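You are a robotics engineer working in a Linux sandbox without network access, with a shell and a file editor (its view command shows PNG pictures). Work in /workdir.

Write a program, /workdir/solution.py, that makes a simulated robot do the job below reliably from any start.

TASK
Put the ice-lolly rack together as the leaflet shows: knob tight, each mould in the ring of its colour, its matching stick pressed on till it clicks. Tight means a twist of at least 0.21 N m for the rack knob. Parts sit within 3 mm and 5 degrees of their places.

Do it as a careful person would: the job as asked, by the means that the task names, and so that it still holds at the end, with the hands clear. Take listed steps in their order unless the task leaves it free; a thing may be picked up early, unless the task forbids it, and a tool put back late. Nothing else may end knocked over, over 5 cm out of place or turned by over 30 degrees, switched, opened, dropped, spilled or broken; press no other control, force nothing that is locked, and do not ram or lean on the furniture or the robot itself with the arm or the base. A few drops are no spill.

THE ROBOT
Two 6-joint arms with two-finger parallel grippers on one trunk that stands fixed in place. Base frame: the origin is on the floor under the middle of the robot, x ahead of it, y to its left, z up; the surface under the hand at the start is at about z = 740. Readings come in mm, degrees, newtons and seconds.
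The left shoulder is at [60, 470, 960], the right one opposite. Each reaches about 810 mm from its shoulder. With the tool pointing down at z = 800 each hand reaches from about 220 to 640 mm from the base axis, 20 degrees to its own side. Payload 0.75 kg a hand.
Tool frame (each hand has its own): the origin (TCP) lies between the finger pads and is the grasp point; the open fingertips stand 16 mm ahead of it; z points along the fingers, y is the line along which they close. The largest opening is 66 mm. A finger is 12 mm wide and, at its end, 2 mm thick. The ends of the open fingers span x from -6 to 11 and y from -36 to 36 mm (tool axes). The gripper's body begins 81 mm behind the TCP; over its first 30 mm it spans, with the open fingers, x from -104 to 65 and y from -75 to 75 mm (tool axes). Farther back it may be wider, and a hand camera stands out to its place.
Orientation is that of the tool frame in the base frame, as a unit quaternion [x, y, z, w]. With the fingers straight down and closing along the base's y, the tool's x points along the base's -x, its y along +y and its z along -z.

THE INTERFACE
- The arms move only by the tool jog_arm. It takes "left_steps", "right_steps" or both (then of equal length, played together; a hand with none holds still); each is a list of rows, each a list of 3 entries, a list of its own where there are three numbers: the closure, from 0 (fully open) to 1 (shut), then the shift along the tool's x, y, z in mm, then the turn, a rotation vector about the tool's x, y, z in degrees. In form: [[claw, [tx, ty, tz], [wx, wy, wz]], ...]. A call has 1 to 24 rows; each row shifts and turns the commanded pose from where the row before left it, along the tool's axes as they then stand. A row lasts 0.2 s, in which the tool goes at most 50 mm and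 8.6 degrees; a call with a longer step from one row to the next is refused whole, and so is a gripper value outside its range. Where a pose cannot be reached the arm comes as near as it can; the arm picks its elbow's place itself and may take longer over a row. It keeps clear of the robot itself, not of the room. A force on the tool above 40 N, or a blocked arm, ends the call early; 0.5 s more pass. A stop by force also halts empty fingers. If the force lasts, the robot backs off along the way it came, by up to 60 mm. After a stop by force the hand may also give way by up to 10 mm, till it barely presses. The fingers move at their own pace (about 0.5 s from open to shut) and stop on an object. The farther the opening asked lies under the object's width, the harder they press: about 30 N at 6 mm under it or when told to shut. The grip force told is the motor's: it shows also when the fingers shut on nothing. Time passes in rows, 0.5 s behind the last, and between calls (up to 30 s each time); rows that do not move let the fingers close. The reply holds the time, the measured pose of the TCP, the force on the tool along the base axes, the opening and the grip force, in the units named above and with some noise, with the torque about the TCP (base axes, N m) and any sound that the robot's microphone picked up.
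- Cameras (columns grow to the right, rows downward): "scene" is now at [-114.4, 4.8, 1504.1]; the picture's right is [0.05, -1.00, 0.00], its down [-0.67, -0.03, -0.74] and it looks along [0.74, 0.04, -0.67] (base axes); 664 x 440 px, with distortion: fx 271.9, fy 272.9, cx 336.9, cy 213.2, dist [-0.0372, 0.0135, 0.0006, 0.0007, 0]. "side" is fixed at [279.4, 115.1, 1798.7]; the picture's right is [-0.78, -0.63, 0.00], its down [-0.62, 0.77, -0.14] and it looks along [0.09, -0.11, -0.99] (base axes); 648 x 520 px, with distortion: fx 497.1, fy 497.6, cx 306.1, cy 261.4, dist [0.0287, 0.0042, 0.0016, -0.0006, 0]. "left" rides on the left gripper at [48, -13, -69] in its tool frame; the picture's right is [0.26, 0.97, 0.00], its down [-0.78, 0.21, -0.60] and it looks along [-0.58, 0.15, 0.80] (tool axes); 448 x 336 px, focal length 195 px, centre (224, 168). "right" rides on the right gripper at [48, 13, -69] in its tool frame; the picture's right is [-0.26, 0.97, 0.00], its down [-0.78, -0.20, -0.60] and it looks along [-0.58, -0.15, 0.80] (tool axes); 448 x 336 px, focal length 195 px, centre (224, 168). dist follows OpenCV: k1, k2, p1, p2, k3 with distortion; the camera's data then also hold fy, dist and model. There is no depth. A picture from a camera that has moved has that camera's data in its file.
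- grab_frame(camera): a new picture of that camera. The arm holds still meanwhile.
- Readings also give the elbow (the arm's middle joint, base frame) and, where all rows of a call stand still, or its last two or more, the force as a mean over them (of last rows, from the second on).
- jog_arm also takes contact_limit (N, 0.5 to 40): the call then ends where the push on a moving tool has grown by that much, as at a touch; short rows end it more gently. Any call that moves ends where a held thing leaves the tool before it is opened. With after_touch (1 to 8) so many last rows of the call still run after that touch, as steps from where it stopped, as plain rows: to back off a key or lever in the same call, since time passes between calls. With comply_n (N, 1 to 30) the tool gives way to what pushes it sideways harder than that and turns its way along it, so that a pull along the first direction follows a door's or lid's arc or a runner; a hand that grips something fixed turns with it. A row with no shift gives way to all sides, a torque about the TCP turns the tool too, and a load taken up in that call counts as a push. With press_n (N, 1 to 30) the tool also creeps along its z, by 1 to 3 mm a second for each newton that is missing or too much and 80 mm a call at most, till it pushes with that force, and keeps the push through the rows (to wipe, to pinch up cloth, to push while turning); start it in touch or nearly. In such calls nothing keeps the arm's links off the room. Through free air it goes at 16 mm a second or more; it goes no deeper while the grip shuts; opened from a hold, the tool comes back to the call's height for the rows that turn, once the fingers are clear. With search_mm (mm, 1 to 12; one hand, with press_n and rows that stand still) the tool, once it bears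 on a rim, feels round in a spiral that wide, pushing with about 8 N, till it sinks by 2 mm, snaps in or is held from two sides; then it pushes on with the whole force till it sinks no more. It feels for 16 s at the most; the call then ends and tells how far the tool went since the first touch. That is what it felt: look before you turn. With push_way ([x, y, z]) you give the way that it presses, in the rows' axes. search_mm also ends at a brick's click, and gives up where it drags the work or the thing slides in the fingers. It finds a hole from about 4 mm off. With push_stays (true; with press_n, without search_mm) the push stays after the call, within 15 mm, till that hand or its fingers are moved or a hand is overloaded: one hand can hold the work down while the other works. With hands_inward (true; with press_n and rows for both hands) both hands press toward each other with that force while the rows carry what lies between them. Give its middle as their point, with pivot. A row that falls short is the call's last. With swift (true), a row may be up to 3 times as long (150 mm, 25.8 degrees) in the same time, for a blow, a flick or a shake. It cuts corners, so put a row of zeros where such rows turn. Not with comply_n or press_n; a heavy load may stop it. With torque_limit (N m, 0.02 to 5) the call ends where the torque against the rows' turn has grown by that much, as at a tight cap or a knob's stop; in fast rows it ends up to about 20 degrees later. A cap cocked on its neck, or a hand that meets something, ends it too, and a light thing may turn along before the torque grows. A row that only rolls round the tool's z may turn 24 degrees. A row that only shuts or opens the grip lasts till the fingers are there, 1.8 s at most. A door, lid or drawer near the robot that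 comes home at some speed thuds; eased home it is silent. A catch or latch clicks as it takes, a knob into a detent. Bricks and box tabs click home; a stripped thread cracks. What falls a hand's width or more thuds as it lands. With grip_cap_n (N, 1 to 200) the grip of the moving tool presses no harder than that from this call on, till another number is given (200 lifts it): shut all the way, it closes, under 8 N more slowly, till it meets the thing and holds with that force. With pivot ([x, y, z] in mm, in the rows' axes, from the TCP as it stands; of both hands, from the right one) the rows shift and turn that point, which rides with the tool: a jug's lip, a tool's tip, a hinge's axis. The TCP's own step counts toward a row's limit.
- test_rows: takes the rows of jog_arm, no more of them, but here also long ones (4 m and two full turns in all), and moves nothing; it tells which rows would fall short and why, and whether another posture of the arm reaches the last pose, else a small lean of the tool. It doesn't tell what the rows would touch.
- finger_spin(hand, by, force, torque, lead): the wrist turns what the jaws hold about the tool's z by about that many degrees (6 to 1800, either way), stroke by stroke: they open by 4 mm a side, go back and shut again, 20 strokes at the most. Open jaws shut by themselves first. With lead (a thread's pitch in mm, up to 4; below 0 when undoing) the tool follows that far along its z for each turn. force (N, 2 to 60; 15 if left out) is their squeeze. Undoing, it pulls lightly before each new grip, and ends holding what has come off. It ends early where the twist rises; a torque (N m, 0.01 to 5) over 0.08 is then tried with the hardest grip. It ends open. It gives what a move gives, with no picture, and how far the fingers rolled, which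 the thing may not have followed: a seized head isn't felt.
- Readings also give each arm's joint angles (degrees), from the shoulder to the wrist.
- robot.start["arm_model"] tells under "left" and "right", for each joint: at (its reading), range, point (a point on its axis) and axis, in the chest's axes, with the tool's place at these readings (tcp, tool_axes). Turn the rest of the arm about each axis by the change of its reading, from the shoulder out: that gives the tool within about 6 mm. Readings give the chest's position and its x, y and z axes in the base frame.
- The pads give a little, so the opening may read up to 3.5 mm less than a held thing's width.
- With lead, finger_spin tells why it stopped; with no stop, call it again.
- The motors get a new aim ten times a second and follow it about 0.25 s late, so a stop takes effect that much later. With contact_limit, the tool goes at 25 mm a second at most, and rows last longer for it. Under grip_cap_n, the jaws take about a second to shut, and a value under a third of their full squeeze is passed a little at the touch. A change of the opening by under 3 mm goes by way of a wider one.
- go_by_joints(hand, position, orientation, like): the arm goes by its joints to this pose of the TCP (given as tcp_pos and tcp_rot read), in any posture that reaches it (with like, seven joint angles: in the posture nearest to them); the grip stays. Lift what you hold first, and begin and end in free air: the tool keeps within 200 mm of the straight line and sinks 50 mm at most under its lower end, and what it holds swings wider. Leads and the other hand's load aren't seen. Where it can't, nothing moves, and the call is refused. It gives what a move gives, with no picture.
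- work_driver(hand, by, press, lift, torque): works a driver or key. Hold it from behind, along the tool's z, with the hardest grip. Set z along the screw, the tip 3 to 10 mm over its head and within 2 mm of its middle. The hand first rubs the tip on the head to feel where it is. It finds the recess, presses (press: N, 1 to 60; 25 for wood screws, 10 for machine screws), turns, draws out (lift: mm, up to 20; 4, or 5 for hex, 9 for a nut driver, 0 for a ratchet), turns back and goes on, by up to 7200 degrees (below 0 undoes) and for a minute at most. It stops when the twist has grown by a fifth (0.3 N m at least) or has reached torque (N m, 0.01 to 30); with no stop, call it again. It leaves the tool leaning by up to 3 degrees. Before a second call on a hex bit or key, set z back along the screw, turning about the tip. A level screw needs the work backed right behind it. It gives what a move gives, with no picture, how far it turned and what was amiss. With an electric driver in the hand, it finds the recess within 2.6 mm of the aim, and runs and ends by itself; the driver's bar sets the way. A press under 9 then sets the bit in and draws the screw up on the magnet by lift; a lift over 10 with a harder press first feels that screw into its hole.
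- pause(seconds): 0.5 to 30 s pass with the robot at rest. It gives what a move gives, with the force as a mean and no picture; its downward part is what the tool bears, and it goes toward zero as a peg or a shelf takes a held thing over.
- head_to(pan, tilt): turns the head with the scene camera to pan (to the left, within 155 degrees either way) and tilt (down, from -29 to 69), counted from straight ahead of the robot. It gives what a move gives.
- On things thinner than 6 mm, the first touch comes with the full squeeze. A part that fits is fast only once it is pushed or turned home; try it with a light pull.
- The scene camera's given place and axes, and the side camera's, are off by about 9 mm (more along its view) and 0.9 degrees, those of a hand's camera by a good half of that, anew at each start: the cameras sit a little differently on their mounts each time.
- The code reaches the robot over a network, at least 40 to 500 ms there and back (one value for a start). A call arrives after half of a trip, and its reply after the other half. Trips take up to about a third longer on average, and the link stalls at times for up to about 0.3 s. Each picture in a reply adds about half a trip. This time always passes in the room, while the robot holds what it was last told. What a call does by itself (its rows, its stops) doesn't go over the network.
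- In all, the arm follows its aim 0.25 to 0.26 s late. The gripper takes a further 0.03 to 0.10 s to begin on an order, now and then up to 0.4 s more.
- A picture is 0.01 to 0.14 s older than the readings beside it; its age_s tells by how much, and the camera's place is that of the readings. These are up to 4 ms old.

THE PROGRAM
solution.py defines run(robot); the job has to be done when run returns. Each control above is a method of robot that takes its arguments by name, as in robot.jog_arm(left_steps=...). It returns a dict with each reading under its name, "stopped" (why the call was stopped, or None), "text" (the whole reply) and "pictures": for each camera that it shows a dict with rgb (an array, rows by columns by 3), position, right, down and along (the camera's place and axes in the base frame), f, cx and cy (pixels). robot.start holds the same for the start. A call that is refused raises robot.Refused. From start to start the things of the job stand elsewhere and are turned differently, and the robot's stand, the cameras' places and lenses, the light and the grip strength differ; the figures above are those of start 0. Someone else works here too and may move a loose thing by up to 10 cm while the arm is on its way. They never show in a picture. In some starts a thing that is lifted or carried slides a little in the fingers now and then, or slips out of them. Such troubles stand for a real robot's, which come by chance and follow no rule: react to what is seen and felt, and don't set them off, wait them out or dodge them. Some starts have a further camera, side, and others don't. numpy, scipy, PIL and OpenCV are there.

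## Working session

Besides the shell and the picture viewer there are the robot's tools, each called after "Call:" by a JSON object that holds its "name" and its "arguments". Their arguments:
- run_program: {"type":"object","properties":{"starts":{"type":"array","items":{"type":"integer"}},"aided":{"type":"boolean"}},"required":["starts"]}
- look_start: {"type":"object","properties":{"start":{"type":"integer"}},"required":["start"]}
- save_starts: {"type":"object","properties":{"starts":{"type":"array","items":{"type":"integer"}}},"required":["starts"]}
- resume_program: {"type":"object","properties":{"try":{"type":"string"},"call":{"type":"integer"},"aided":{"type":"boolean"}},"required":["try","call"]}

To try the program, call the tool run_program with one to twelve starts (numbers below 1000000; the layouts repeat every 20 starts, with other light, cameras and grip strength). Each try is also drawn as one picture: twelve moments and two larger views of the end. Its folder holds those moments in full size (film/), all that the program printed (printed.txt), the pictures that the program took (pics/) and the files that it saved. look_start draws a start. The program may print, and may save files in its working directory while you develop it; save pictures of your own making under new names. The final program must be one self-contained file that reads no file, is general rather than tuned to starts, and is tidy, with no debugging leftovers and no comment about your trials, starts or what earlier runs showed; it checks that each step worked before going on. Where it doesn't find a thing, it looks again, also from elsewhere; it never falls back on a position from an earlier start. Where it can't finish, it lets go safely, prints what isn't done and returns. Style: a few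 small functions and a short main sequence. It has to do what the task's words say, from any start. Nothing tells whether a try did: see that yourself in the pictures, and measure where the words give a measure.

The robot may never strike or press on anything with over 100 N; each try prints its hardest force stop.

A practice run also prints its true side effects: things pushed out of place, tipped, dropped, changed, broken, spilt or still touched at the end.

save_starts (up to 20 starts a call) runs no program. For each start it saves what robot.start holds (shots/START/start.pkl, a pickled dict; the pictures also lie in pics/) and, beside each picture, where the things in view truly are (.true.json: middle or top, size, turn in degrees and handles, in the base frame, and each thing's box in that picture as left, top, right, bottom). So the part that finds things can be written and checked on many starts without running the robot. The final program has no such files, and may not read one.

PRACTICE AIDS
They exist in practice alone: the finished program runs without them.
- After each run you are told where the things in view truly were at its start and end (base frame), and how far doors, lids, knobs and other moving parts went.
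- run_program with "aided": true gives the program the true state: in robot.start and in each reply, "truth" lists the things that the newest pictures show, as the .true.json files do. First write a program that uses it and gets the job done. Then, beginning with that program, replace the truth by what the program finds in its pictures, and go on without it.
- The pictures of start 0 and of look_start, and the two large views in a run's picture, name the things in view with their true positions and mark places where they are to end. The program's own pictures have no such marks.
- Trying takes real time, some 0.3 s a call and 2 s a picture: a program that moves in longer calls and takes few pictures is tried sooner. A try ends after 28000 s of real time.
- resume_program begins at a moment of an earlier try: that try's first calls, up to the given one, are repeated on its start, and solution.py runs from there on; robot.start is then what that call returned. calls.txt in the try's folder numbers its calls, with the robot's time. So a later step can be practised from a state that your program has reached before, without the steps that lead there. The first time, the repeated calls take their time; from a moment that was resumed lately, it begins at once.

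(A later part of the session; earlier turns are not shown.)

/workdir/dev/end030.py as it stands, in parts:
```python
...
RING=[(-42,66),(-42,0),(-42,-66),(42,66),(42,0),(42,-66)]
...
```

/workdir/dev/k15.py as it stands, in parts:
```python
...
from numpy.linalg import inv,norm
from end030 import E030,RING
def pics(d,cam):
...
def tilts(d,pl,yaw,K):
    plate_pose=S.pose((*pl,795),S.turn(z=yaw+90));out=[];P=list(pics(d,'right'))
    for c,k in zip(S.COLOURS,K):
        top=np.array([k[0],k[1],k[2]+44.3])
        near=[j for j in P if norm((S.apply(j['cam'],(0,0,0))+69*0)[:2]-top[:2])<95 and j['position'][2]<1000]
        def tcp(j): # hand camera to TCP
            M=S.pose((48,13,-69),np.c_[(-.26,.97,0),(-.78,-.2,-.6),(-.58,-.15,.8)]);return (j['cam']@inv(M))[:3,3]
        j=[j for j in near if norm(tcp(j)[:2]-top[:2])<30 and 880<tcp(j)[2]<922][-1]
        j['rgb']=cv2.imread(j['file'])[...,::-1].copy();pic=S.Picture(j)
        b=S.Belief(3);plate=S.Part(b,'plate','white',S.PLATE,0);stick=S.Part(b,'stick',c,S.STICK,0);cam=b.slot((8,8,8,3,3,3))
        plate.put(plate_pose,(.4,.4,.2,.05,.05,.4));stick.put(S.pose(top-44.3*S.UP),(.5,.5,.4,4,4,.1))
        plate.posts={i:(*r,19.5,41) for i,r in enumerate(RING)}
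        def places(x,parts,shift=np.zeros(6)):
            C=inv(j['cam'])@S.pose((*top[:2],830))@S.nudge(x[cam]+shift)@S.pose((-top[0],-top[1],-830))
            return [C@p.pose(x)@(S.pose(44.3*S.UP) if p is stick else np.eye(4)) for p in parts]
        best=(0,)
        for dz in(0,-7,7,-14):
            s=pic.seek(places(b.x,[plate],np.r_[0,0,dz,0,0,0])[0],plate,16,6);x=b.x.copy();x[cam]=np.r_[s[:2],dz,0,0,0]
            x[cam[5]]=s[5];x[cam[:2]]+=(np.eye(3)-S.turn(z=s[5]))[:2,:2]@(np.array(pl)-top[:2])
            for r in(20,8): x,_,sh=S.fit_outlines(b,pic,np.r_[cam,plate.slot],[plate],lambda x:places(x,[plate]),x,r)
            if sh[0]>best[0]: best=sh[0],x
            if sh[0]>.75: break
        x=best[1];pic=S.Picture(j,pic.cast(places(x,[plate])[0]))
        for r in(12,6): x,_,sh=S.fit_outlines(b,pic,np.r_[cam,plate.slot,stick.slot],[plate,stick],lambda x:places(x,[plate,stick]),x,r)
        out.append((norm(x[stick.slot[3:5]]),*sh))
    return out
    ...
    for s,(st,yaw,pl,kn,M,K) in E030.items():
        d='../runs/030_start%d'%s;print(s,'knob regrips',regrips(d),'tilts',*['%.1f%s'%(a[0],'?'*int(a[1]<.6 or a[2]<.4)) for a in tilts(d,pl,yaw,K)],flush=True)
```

Call:
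{"name": "resume_program", "arguments": {"try": "033_start501", "call": 206}}

```text
start 501: the program ran to its end; ended at 326 s after 12 calls; force stops 0; side effects: wj knob is still touched; picture: runs/034_start501/film.png
truly, at the start (base frame, mm): lolly stand middle [458.0, -8.0, 774.0], turned -86.0 degrees; lolly rack plate middle [627.0, 230.0, 770.0], turned -90.0 degrees; red lolly mould middle [497.0, 230.0, 789.0], turned 180.0 degrees; orange lolly mould middle [427.0, 300.0, 789.0], turned 180.0 degrees; yellow lolly mould middle [497.0, 160.0, 789.0], turned 180.0 degrees; green lolly mould middle [427.0, 160.0, 789.0], turned 180.0 degrees; blue lolly mould middle [497.0, 300.0, 789.0], turned 180.0 degrees; purple lolly mould middle [427.0, 230.0, 789.0], turned 180.0 degrees; rack knob middle [627.0, 85.0, 767.0], turned 180.0 degrees; red lolly stick middle [444.0, -355.0, 807.0], turned 165.0 degrees; orange lolly stick middle [512.0, -373.0, 807.0], turned 165.0 degrees; yellow lolly stick middle [548.0, -238.0, 807.0], turned 165.0 degrees; green lolly stick middle [480.0, -220.0, 807.0], turned 165.0 degrees; blue lolly stick middle [462.0, -288.0, 807.0], turned 165.0 degrees; purple lolly stick middle [530.0, -306.0, 807.0], turned 165.0 degrees; mould board middle [462.0, 230.0, 750.0], turned -90.0 degrees
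truly, at the end (base frame, mm): lolly stand middle [314.0, -27.0, 774.0], turned -90.0 degrees; lolly rack plate middle [315.0, -28.0, 792.0], turned -90.0 degrees; red lolly mould middle [497.0, 230.0, 789.0], turned 180.0 degrees; orange lolly mould middle [427.0, 300.0, 789.0], turned 180.0 degrees; yellow lolly mould middle [497.0, 160.0, 789.0], turned 180.0 degrees; green lolly mould middle [427.0, 160.0, 789.0], turned 180.0 degrees; blue lolly mould middle [497.0, 300.0, 789.0], turned 180.0 degrees; purple lolly mould middle [427.0, 230.0, 789.0], turned 180.0 degrees; rack knob middle [314.0, -27.0, 814.0], turned 143.0 degrees; red lolly stick middle [444.0, -355.0, 807.0], turned 165.0 degrees; orange lolly stick middle [512.0, -373.0, 807.0], turned 165.0 degrees; yellow lolly stick middle [548.0, -238.0, 807.0], turned 165.0 degrees; green lolly stick middle [480.0, -220.0, 807.0], turned 165.0 degrees; blue lolly stick middle [462.0, -288.0, 807.0], turned 165.0 degrees; purple lolly stick middle [530.0, -306.0, 807.0], turned 165.0 degrees; stick block middle [496.0, -297.0, 774.0], turned -105.0 degrees
at the last step torque [0.02, -0.27, 0.45] force [-6.0, 7.9, 20.5] q6 -9.2 width 26.2
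held torque [-0.05, -0.28, 0.37] force [-6.1, 8.5, 20.1] q6 -9.5 width 26.2
back 3 torque [0.01, 0.07, -0.34] force [-2.1, 3.1, 20.5] q6 -9.2 width 26.2
back 6 torque [-0.18, -0.22, -0.42] force [-4.7, 10.3, 18.3] q6 -6.9 width 26.2
back 9 torque [0.42, -0.15, -0.5] force [6.0, -10.2, 22.0] q6 -3.7 width 26.2
back 12 torque [0.3, 0.13, -0.49] force [0.4, -1.0, 20.2] q6 -0.8 width 26.2
back 15 torque [-0.18, -0.18, -0.35] force [-5.7, 10.9, 16.6] q6 2.5 width 26.2
back more torque [0.42, 0.16, -0.3] force [4.5, -10.0, 23.3] q6 11.2 width 26.2
back more torque [0.37, 0.04, -0.17] force [4.8, -6.8, 23.1] q6 19.6 width 26.2
back more torque [0.27, 0.11, -0.14] force [0.5, 0.0, 21.3] q6 27.5 width 26.2
back more torque [0.56, 0.17, -0.13] force [5.0, -9.6, 25.1] q6 35.7 width 26.2
back more torque [0.62, 0.14, -0.13] force [7.5, -15.2, 25.2] q6 43.6 width 26.2
back more torque [0.62, 0.14, -0.1] force [7.3, -15.2, 24.2] q6 51.8 width 26.2
```

```bash
cd /workdir; cp dev/final_v2.txt solution.py; md5sum solution.py
```

```text
297ff06eaca698855a854e0b6b66b845  solution.py
```

```bash
cd /workdir/dev; tail -12 end030.py | cut -c1-330; cat > end033.py <<'E'
from end030 import RING
E030={
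304:((301,-27),-95,(301,-28),(301,-27),[(265,41),(260,-25),(253,-91),(349,34),(343,-32),(337,-98)],[(266,41,827),(260,-25,827),(253,-91,827),(349,34,827),(342,-32,827),(337,-98,827)]),
501:((314,-27),-91,(315,-28),(314,-27),[(273,38),(272,-27),(272,-94),(357,37),(357,-29),(355,-95)],[(272,38,827),(273,-27,827),(272,-94,827),(357,37,827),(358,-29,827),(355,-95,827)]),
503:((310,-18),-96,(309,-18),(310,-18),[(273,51),(268,-13),(261,-80),(358,43),(351,-23),(345,-88)],[(273,51,827),(269,-13,827),(261,-79,827),(359,43,827),(350,-23,827),(345,-88,828)]),
506:((298,-21),-93,(298,-22),(298,-21),[(259,48),(256,-19),(251,-85),(344,41),(340,-24),(335,-91)],[(260,48,827),(257,-19,827),(251,-85,827),(343,41,827),(339,-24,827),(335,-91,827)]),
510:((301,-35),-95,(302,-36),(301,-35),[(266,35),(261,-31),(254,-98),(351,27),(344,-39),(336,-106)],[(266,35,827),(261,-31,827),(253,-98,827),(351,27,827),(345,-39,827),(336,-106,827)]),
514:((303,-25),-92,(303,-26),(303,-25),[(263,42),(260,-25),(258,-90),(347,39),(344,-27),(342,-94)],[(263,42,827),(260,-25,827),(258,-90,827),(346,39,827),(344,-27,827),(343,-94,827)]),
519:((306,-23),-92,(305,-23),(306,-23),[(265,44),(263,-21),(260,-88),(349,41),(348,-24),(345,-90)],[(264,44,827),(263,-21,827),(260,-88,827),(349,41,827),(347,-24,827),(344,-90,827)]),
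522:((298,-27),-95,(298,-27),(298,-27),[(261,42),(256,-24),(251,-90),(345,35),(340,-31),(335,-96)],[(261,42,827),(255,-24,827),(250,-90,827),(344,36,827),(339,-31,827),(335,-96,827)]),
524:((302,-18),-95,(302,-18),(302,-18),[(265,50),(259,-15),(254,-81),(349,44),(344,-21),(338,-87)],[(264,51,827),(259,-15,827),(253,-81,827),(348,44,827),(345,-21,827),(339,-87,827)]),
527:((312,-25),-91,(312,-26),(312,-25),[(271,41),(271,-25),(269,-91),(356,40),(354,-27),(353,-93)],[(272,41,826),(271,-25,827),(268,-91,827),(356,40,827),(354,-27,826),(353,-93,827)]),
532:((309,-23),-93,(309,-24),(309,-23),[(271,44),(268,-21),(264,-88),(355,40),(351,-26),(348,-92)],[(270,44,827),(268,-21,827),(263,-88,827),(354,40,827),(351,-26,827),(349,-92,826)]),
537:((308,-27),-92,(308,-27),(308,-27),[(269,40),(267,-25),(264,-92),(352,37),(351,-29),(349,-94)],[(268,40,827),(267,-25,827),(263,-92,827),(351,37,827),(351,-29,827),(348,-94,827)]),
}
if __name__=='__main__':
    import numpy as np
    for s,(st,yaw,pl,kn,M,K) in E030.items():
        a=np.radians(yaw+90);R=np.array([[np.cos(a),-np.sin(a)],[np.sin(a),np.cos(a)]])
        f=lambda o,P:np.linalg.norm(np.array(P)[:,:2]-(np.array(RING)@R.T+o),axis=1).max()
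        print(s,'plate %.1f'%np.hypot(*np.subtract(pl,st)),'vs plate: moulds %.1f sticks %.1f'%(f(pl,M),f(pl,K)),'vs stand: %.1f %.1f'%(f(st,M),f(st,K)))
E
python3 -B end033.py
sed -e 's/from end030/from end033/; s/030_start/033_start/; s/pic\.cast(/pic.cast_at(/' k15.py > k21.py; python3 -B k21.py 033; rm -rf ../__pycache__
```

```text
216:((319,-22),-91.5,(319,-22),(319,-22),[(279,45),(277,-22),(275,-88),(364,43),(361,-24),(359,-90)],[(279,45,826),(276,-22,828),(274,-88,827),(364,43,827),(361,-24,827),(359,-90,827)]),
218:((303,-30),-94,(303,-31),(303,-30),[(265,37),(261,-28),(257,-94),(350,32),(346,-35),(339,-100)],[(266,37,826),(261,-28,827),(256,-94,827),(349,33,827),(345,-35,827),(339,-100,827)]),
221:((315,-29),-90,(315,-30),(315,-29),[(274,36),(274,-30),(274,-96),(357,36),(357,-30),(357,-96)],[(273,36,827),(273,-30,827),(274,-96,827),(356,36,827),(357,-30,827),(357,-96,827)]),
223:((313,-15),-96,(313,-15),(313,-15),[(277,54),(271,-12),(264,-77),(361,45),(355,-19),(348,-86)],[(277,54,827),(271,-12,827),(263,-77,827),(361,45,827),(355,-19,826),(348,-86,827)]),
226:((299,-20),-91,(299,-20),(299,-20),[(259,46),(256,-20),(256,-85),(343,46),(340,-21),(340,-87)],[(259,46,827),(256,-20,826),(256,-85,827),(343,46,827),(340,-21,826),(339,-88,827)]),
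230:((301,-32),-94,(301,-32),(301,-32),[(264,36),(260,-29),(255,-96),(347,30),(343,-35),(338,-101)],[(264,36,827),(260,-29,827),(255,-96,827),(346,30,827),(343,-35,826),(338,-101,827)])}
RING=[(-42,66),(-42,0),(-42,-66),(42,66),(42,0),(42,-66)]
if __name__=='__main__':
    import numpy as np
    for s,(st,yaw,pl,kn,M,K) in E030.items():
        a=np.radians(yaw+90);R=np.array([[np.cos(a),-np.sin(a)],[np.sin(a),np.cos(a)]]);P=np.array(RING)@R.T+st
        print(s,'plate %.1f knob %.1f worst mould %.1f worst stick %.1f'%(np.linalg.norm(np.subtract(pl,st)),np.linalg.norm(np.subtract(kn,st)),np.linalg.norm(M-P,axis=1).max(),np.linalg.norm(K-np.c_[P,[827]*6],axis=1).max()))
304 plate 1.0 vs plate: moulds 1.1 sticks 1.2 vs stand: 2.0 2.0
501 plate 1.4 vs plate: moulds 1.4 sticks 2.3 vs stand: 2.1 2.4
503 plate 1.0 vs plate: moulds 1.5 sticks 1.9 vs stand: 2.4 2.4
506 plate 1.0 vs plate: moulds 2.0 sticks 2.0 vs stand: 2.4 2.4
510 plate 1.4 vs plate: moulds 2.2 sticks 2.2 vs stand: 2.4 2.4
514 plate 1.0 vs plate: moulds 1.1 sticks 1.4 vs stand: 1.8 1.8
519 plate 1.0 vs plate: moulds 1.1 sticks 1.4 vs stand: 1.8 2.4
522 plate 0.0 vs plate: moulds 1.1 sticks 1.8 vs stand: 1.1 1.8
524 plate 0.0 vs plate: moulds 1.7 sticks 2.0 vs stand: 1.7 2.0
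527 plate 1.0 vs plate: moulds 1.1 sticks 1.1 vs stand: 1.3 1.3
532 plate 1.0 vs plate: moulds 1.2 sticks 1.5 vs stand: 1.3 1.8
537 plate 0.0 vs plate: moulds 1.4 sticks 1.4 vs stand: 1.4 1.4
304 knob regrips 9 tilts 1.7 1.4 1.3 3.3 0.7 1.6
501 knob regrips 2 tilts 0.4 1.3 0.9 0.7 3.3 0.6
503 knob regrips 9 tilts 0.1 1.6 1.4 1.3 0.7 0.4
506 knob regrips 8 tilts 0.7 1.0 0.6 0.4 0.4 0.4
510 knob regrips 5 tilts 1.8 1.5 1.0 1.9 2.9 0.7
514 knob regrips 8 tilts 1.5 0.7 1.9 1.6 0.6 1.1
519 knob regrips 9 tilts 0.5 0.8 0.8 0.6 0.5 0.5
522 knob regrips 4 tilts 1.3 0.6 0.8 0.6 0.7 0.5
524 knob regrips 8 tilts 0.1 1.3 0.5 1.1 3.5 0.8
527 knob regrips 9 tilts 1.0 0.8 1.1 0.9 1.3 0.5
532 knob regrips 9 tilts 0.2 3.8 0.6 0.4 0.5 1.1
537 knob regrips 9 tilts 0.4 0.7 0.9 0.7 3.3 0.7
```

View /workdir/runs/033_start532/film.png

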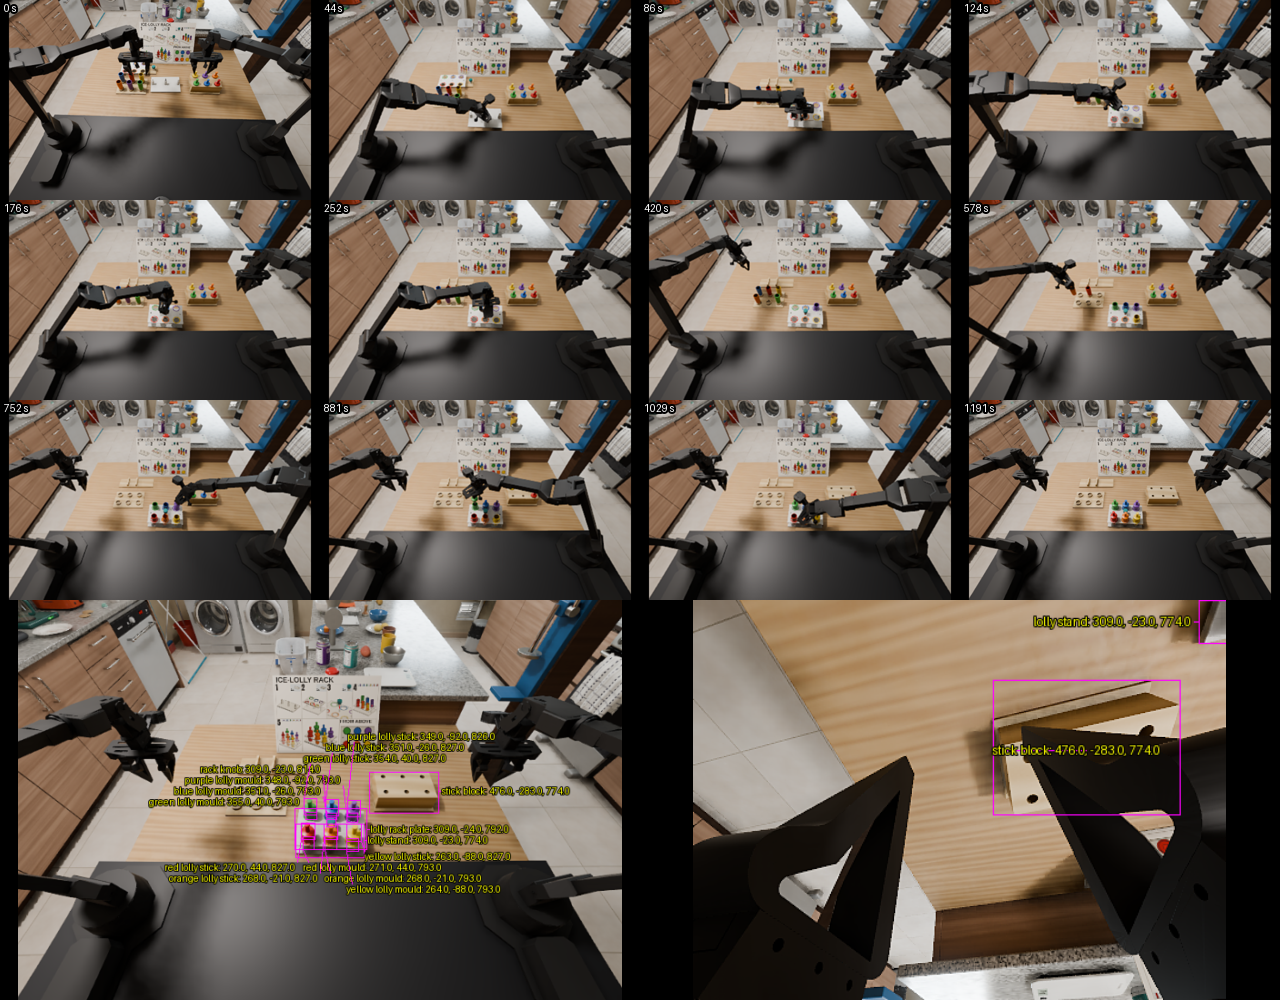

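```bash
cd /workdir; python3 -B - <<'E'
import glob
for d in sorted(glob.glob('runs/033_start*')):
    c=[l.split() for l in open(d+'/calls.txt')];t=[float(x[1]) for x in c]
    s=''.join('g' if x[3]=='grab_frame' else 'j' if x[3]=='jog_arm' else 'x' for x in c)
    import re
    m=max(re.finditer(r'(?:j{9}g){3,}j+',s),key=lambda m:len(m[0]))
    print(d[5:],'strokes with regrip',m[0].count('g'),'calls in the last stroke',len(m[0].split('g')[-1]))
E
cmp solution.py dev/final_v2.txt && cmp solution.py runs/033_start537/solution.py && echo same as tested; grep -n "open(\|imwrite\|pickle\|truth\|print(" solution.py; head -22 solution.py; rm -rf __pycache__
```

```text
033_start304 strokes with regrip 8 calls in the last stroke 13
033_start501 strokes with regrip 8 calls in the last stroke 13
033_start503 strokes with regrip 8 calls in the last stroke 13
033_start506 strokes with regrip 8 calls in the last stroke 12
033_start510 strokes with regrip 8 calls in the last stroke 16
033_start514 strokes with regrip 8 calls in the last stroke 13
033_start519 strokes with regrip 8 calls in the last stroke 14
033_start522 strokes with regrip 8 calls in the last stroke 13
033_start524 strokes with regrip 8 calls in the last stroke 13
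033_start527 strokes with regrip 8 calls in the last stroke 16
033_start532 strokes with regrip 8 calls in the last stroke 12
033_start537 strokes with regrip 8 calls in the last stroke 13
same as tested
752:                print(f'{step.__name__}: {trouble}')
1080:    print('Not done: ' + ', '.join(part.name for part in job.undone) if job.undone else 'The rack is complete.')
"""Assembles the ice-lolly rack: plate, knob, six moulds, six sticks.

Lengths are in mm and angles in degrees. Poses are 4x4 matrices in the base frame.
The arms' readings are some degrees off, so the hand cameras fit the parts' outlines
and one Kalman filter keeps the parts' poses and the arms' errors together.
"""
from contextlib import suppress
from itertools import product

import cv2
import numpy as np
from numpy.linalg import inv, norm
from scipy.ndimage import gaussian_filter1d, maximum_filter1d, minimum_filter1d
from scipy.optimize import linear_sum_assignment
from scipy.spatial.transform import Rotation


class Trouble(Exception):
    """A step did not work."""


# ---------------------------------------------------------------- geometry
```

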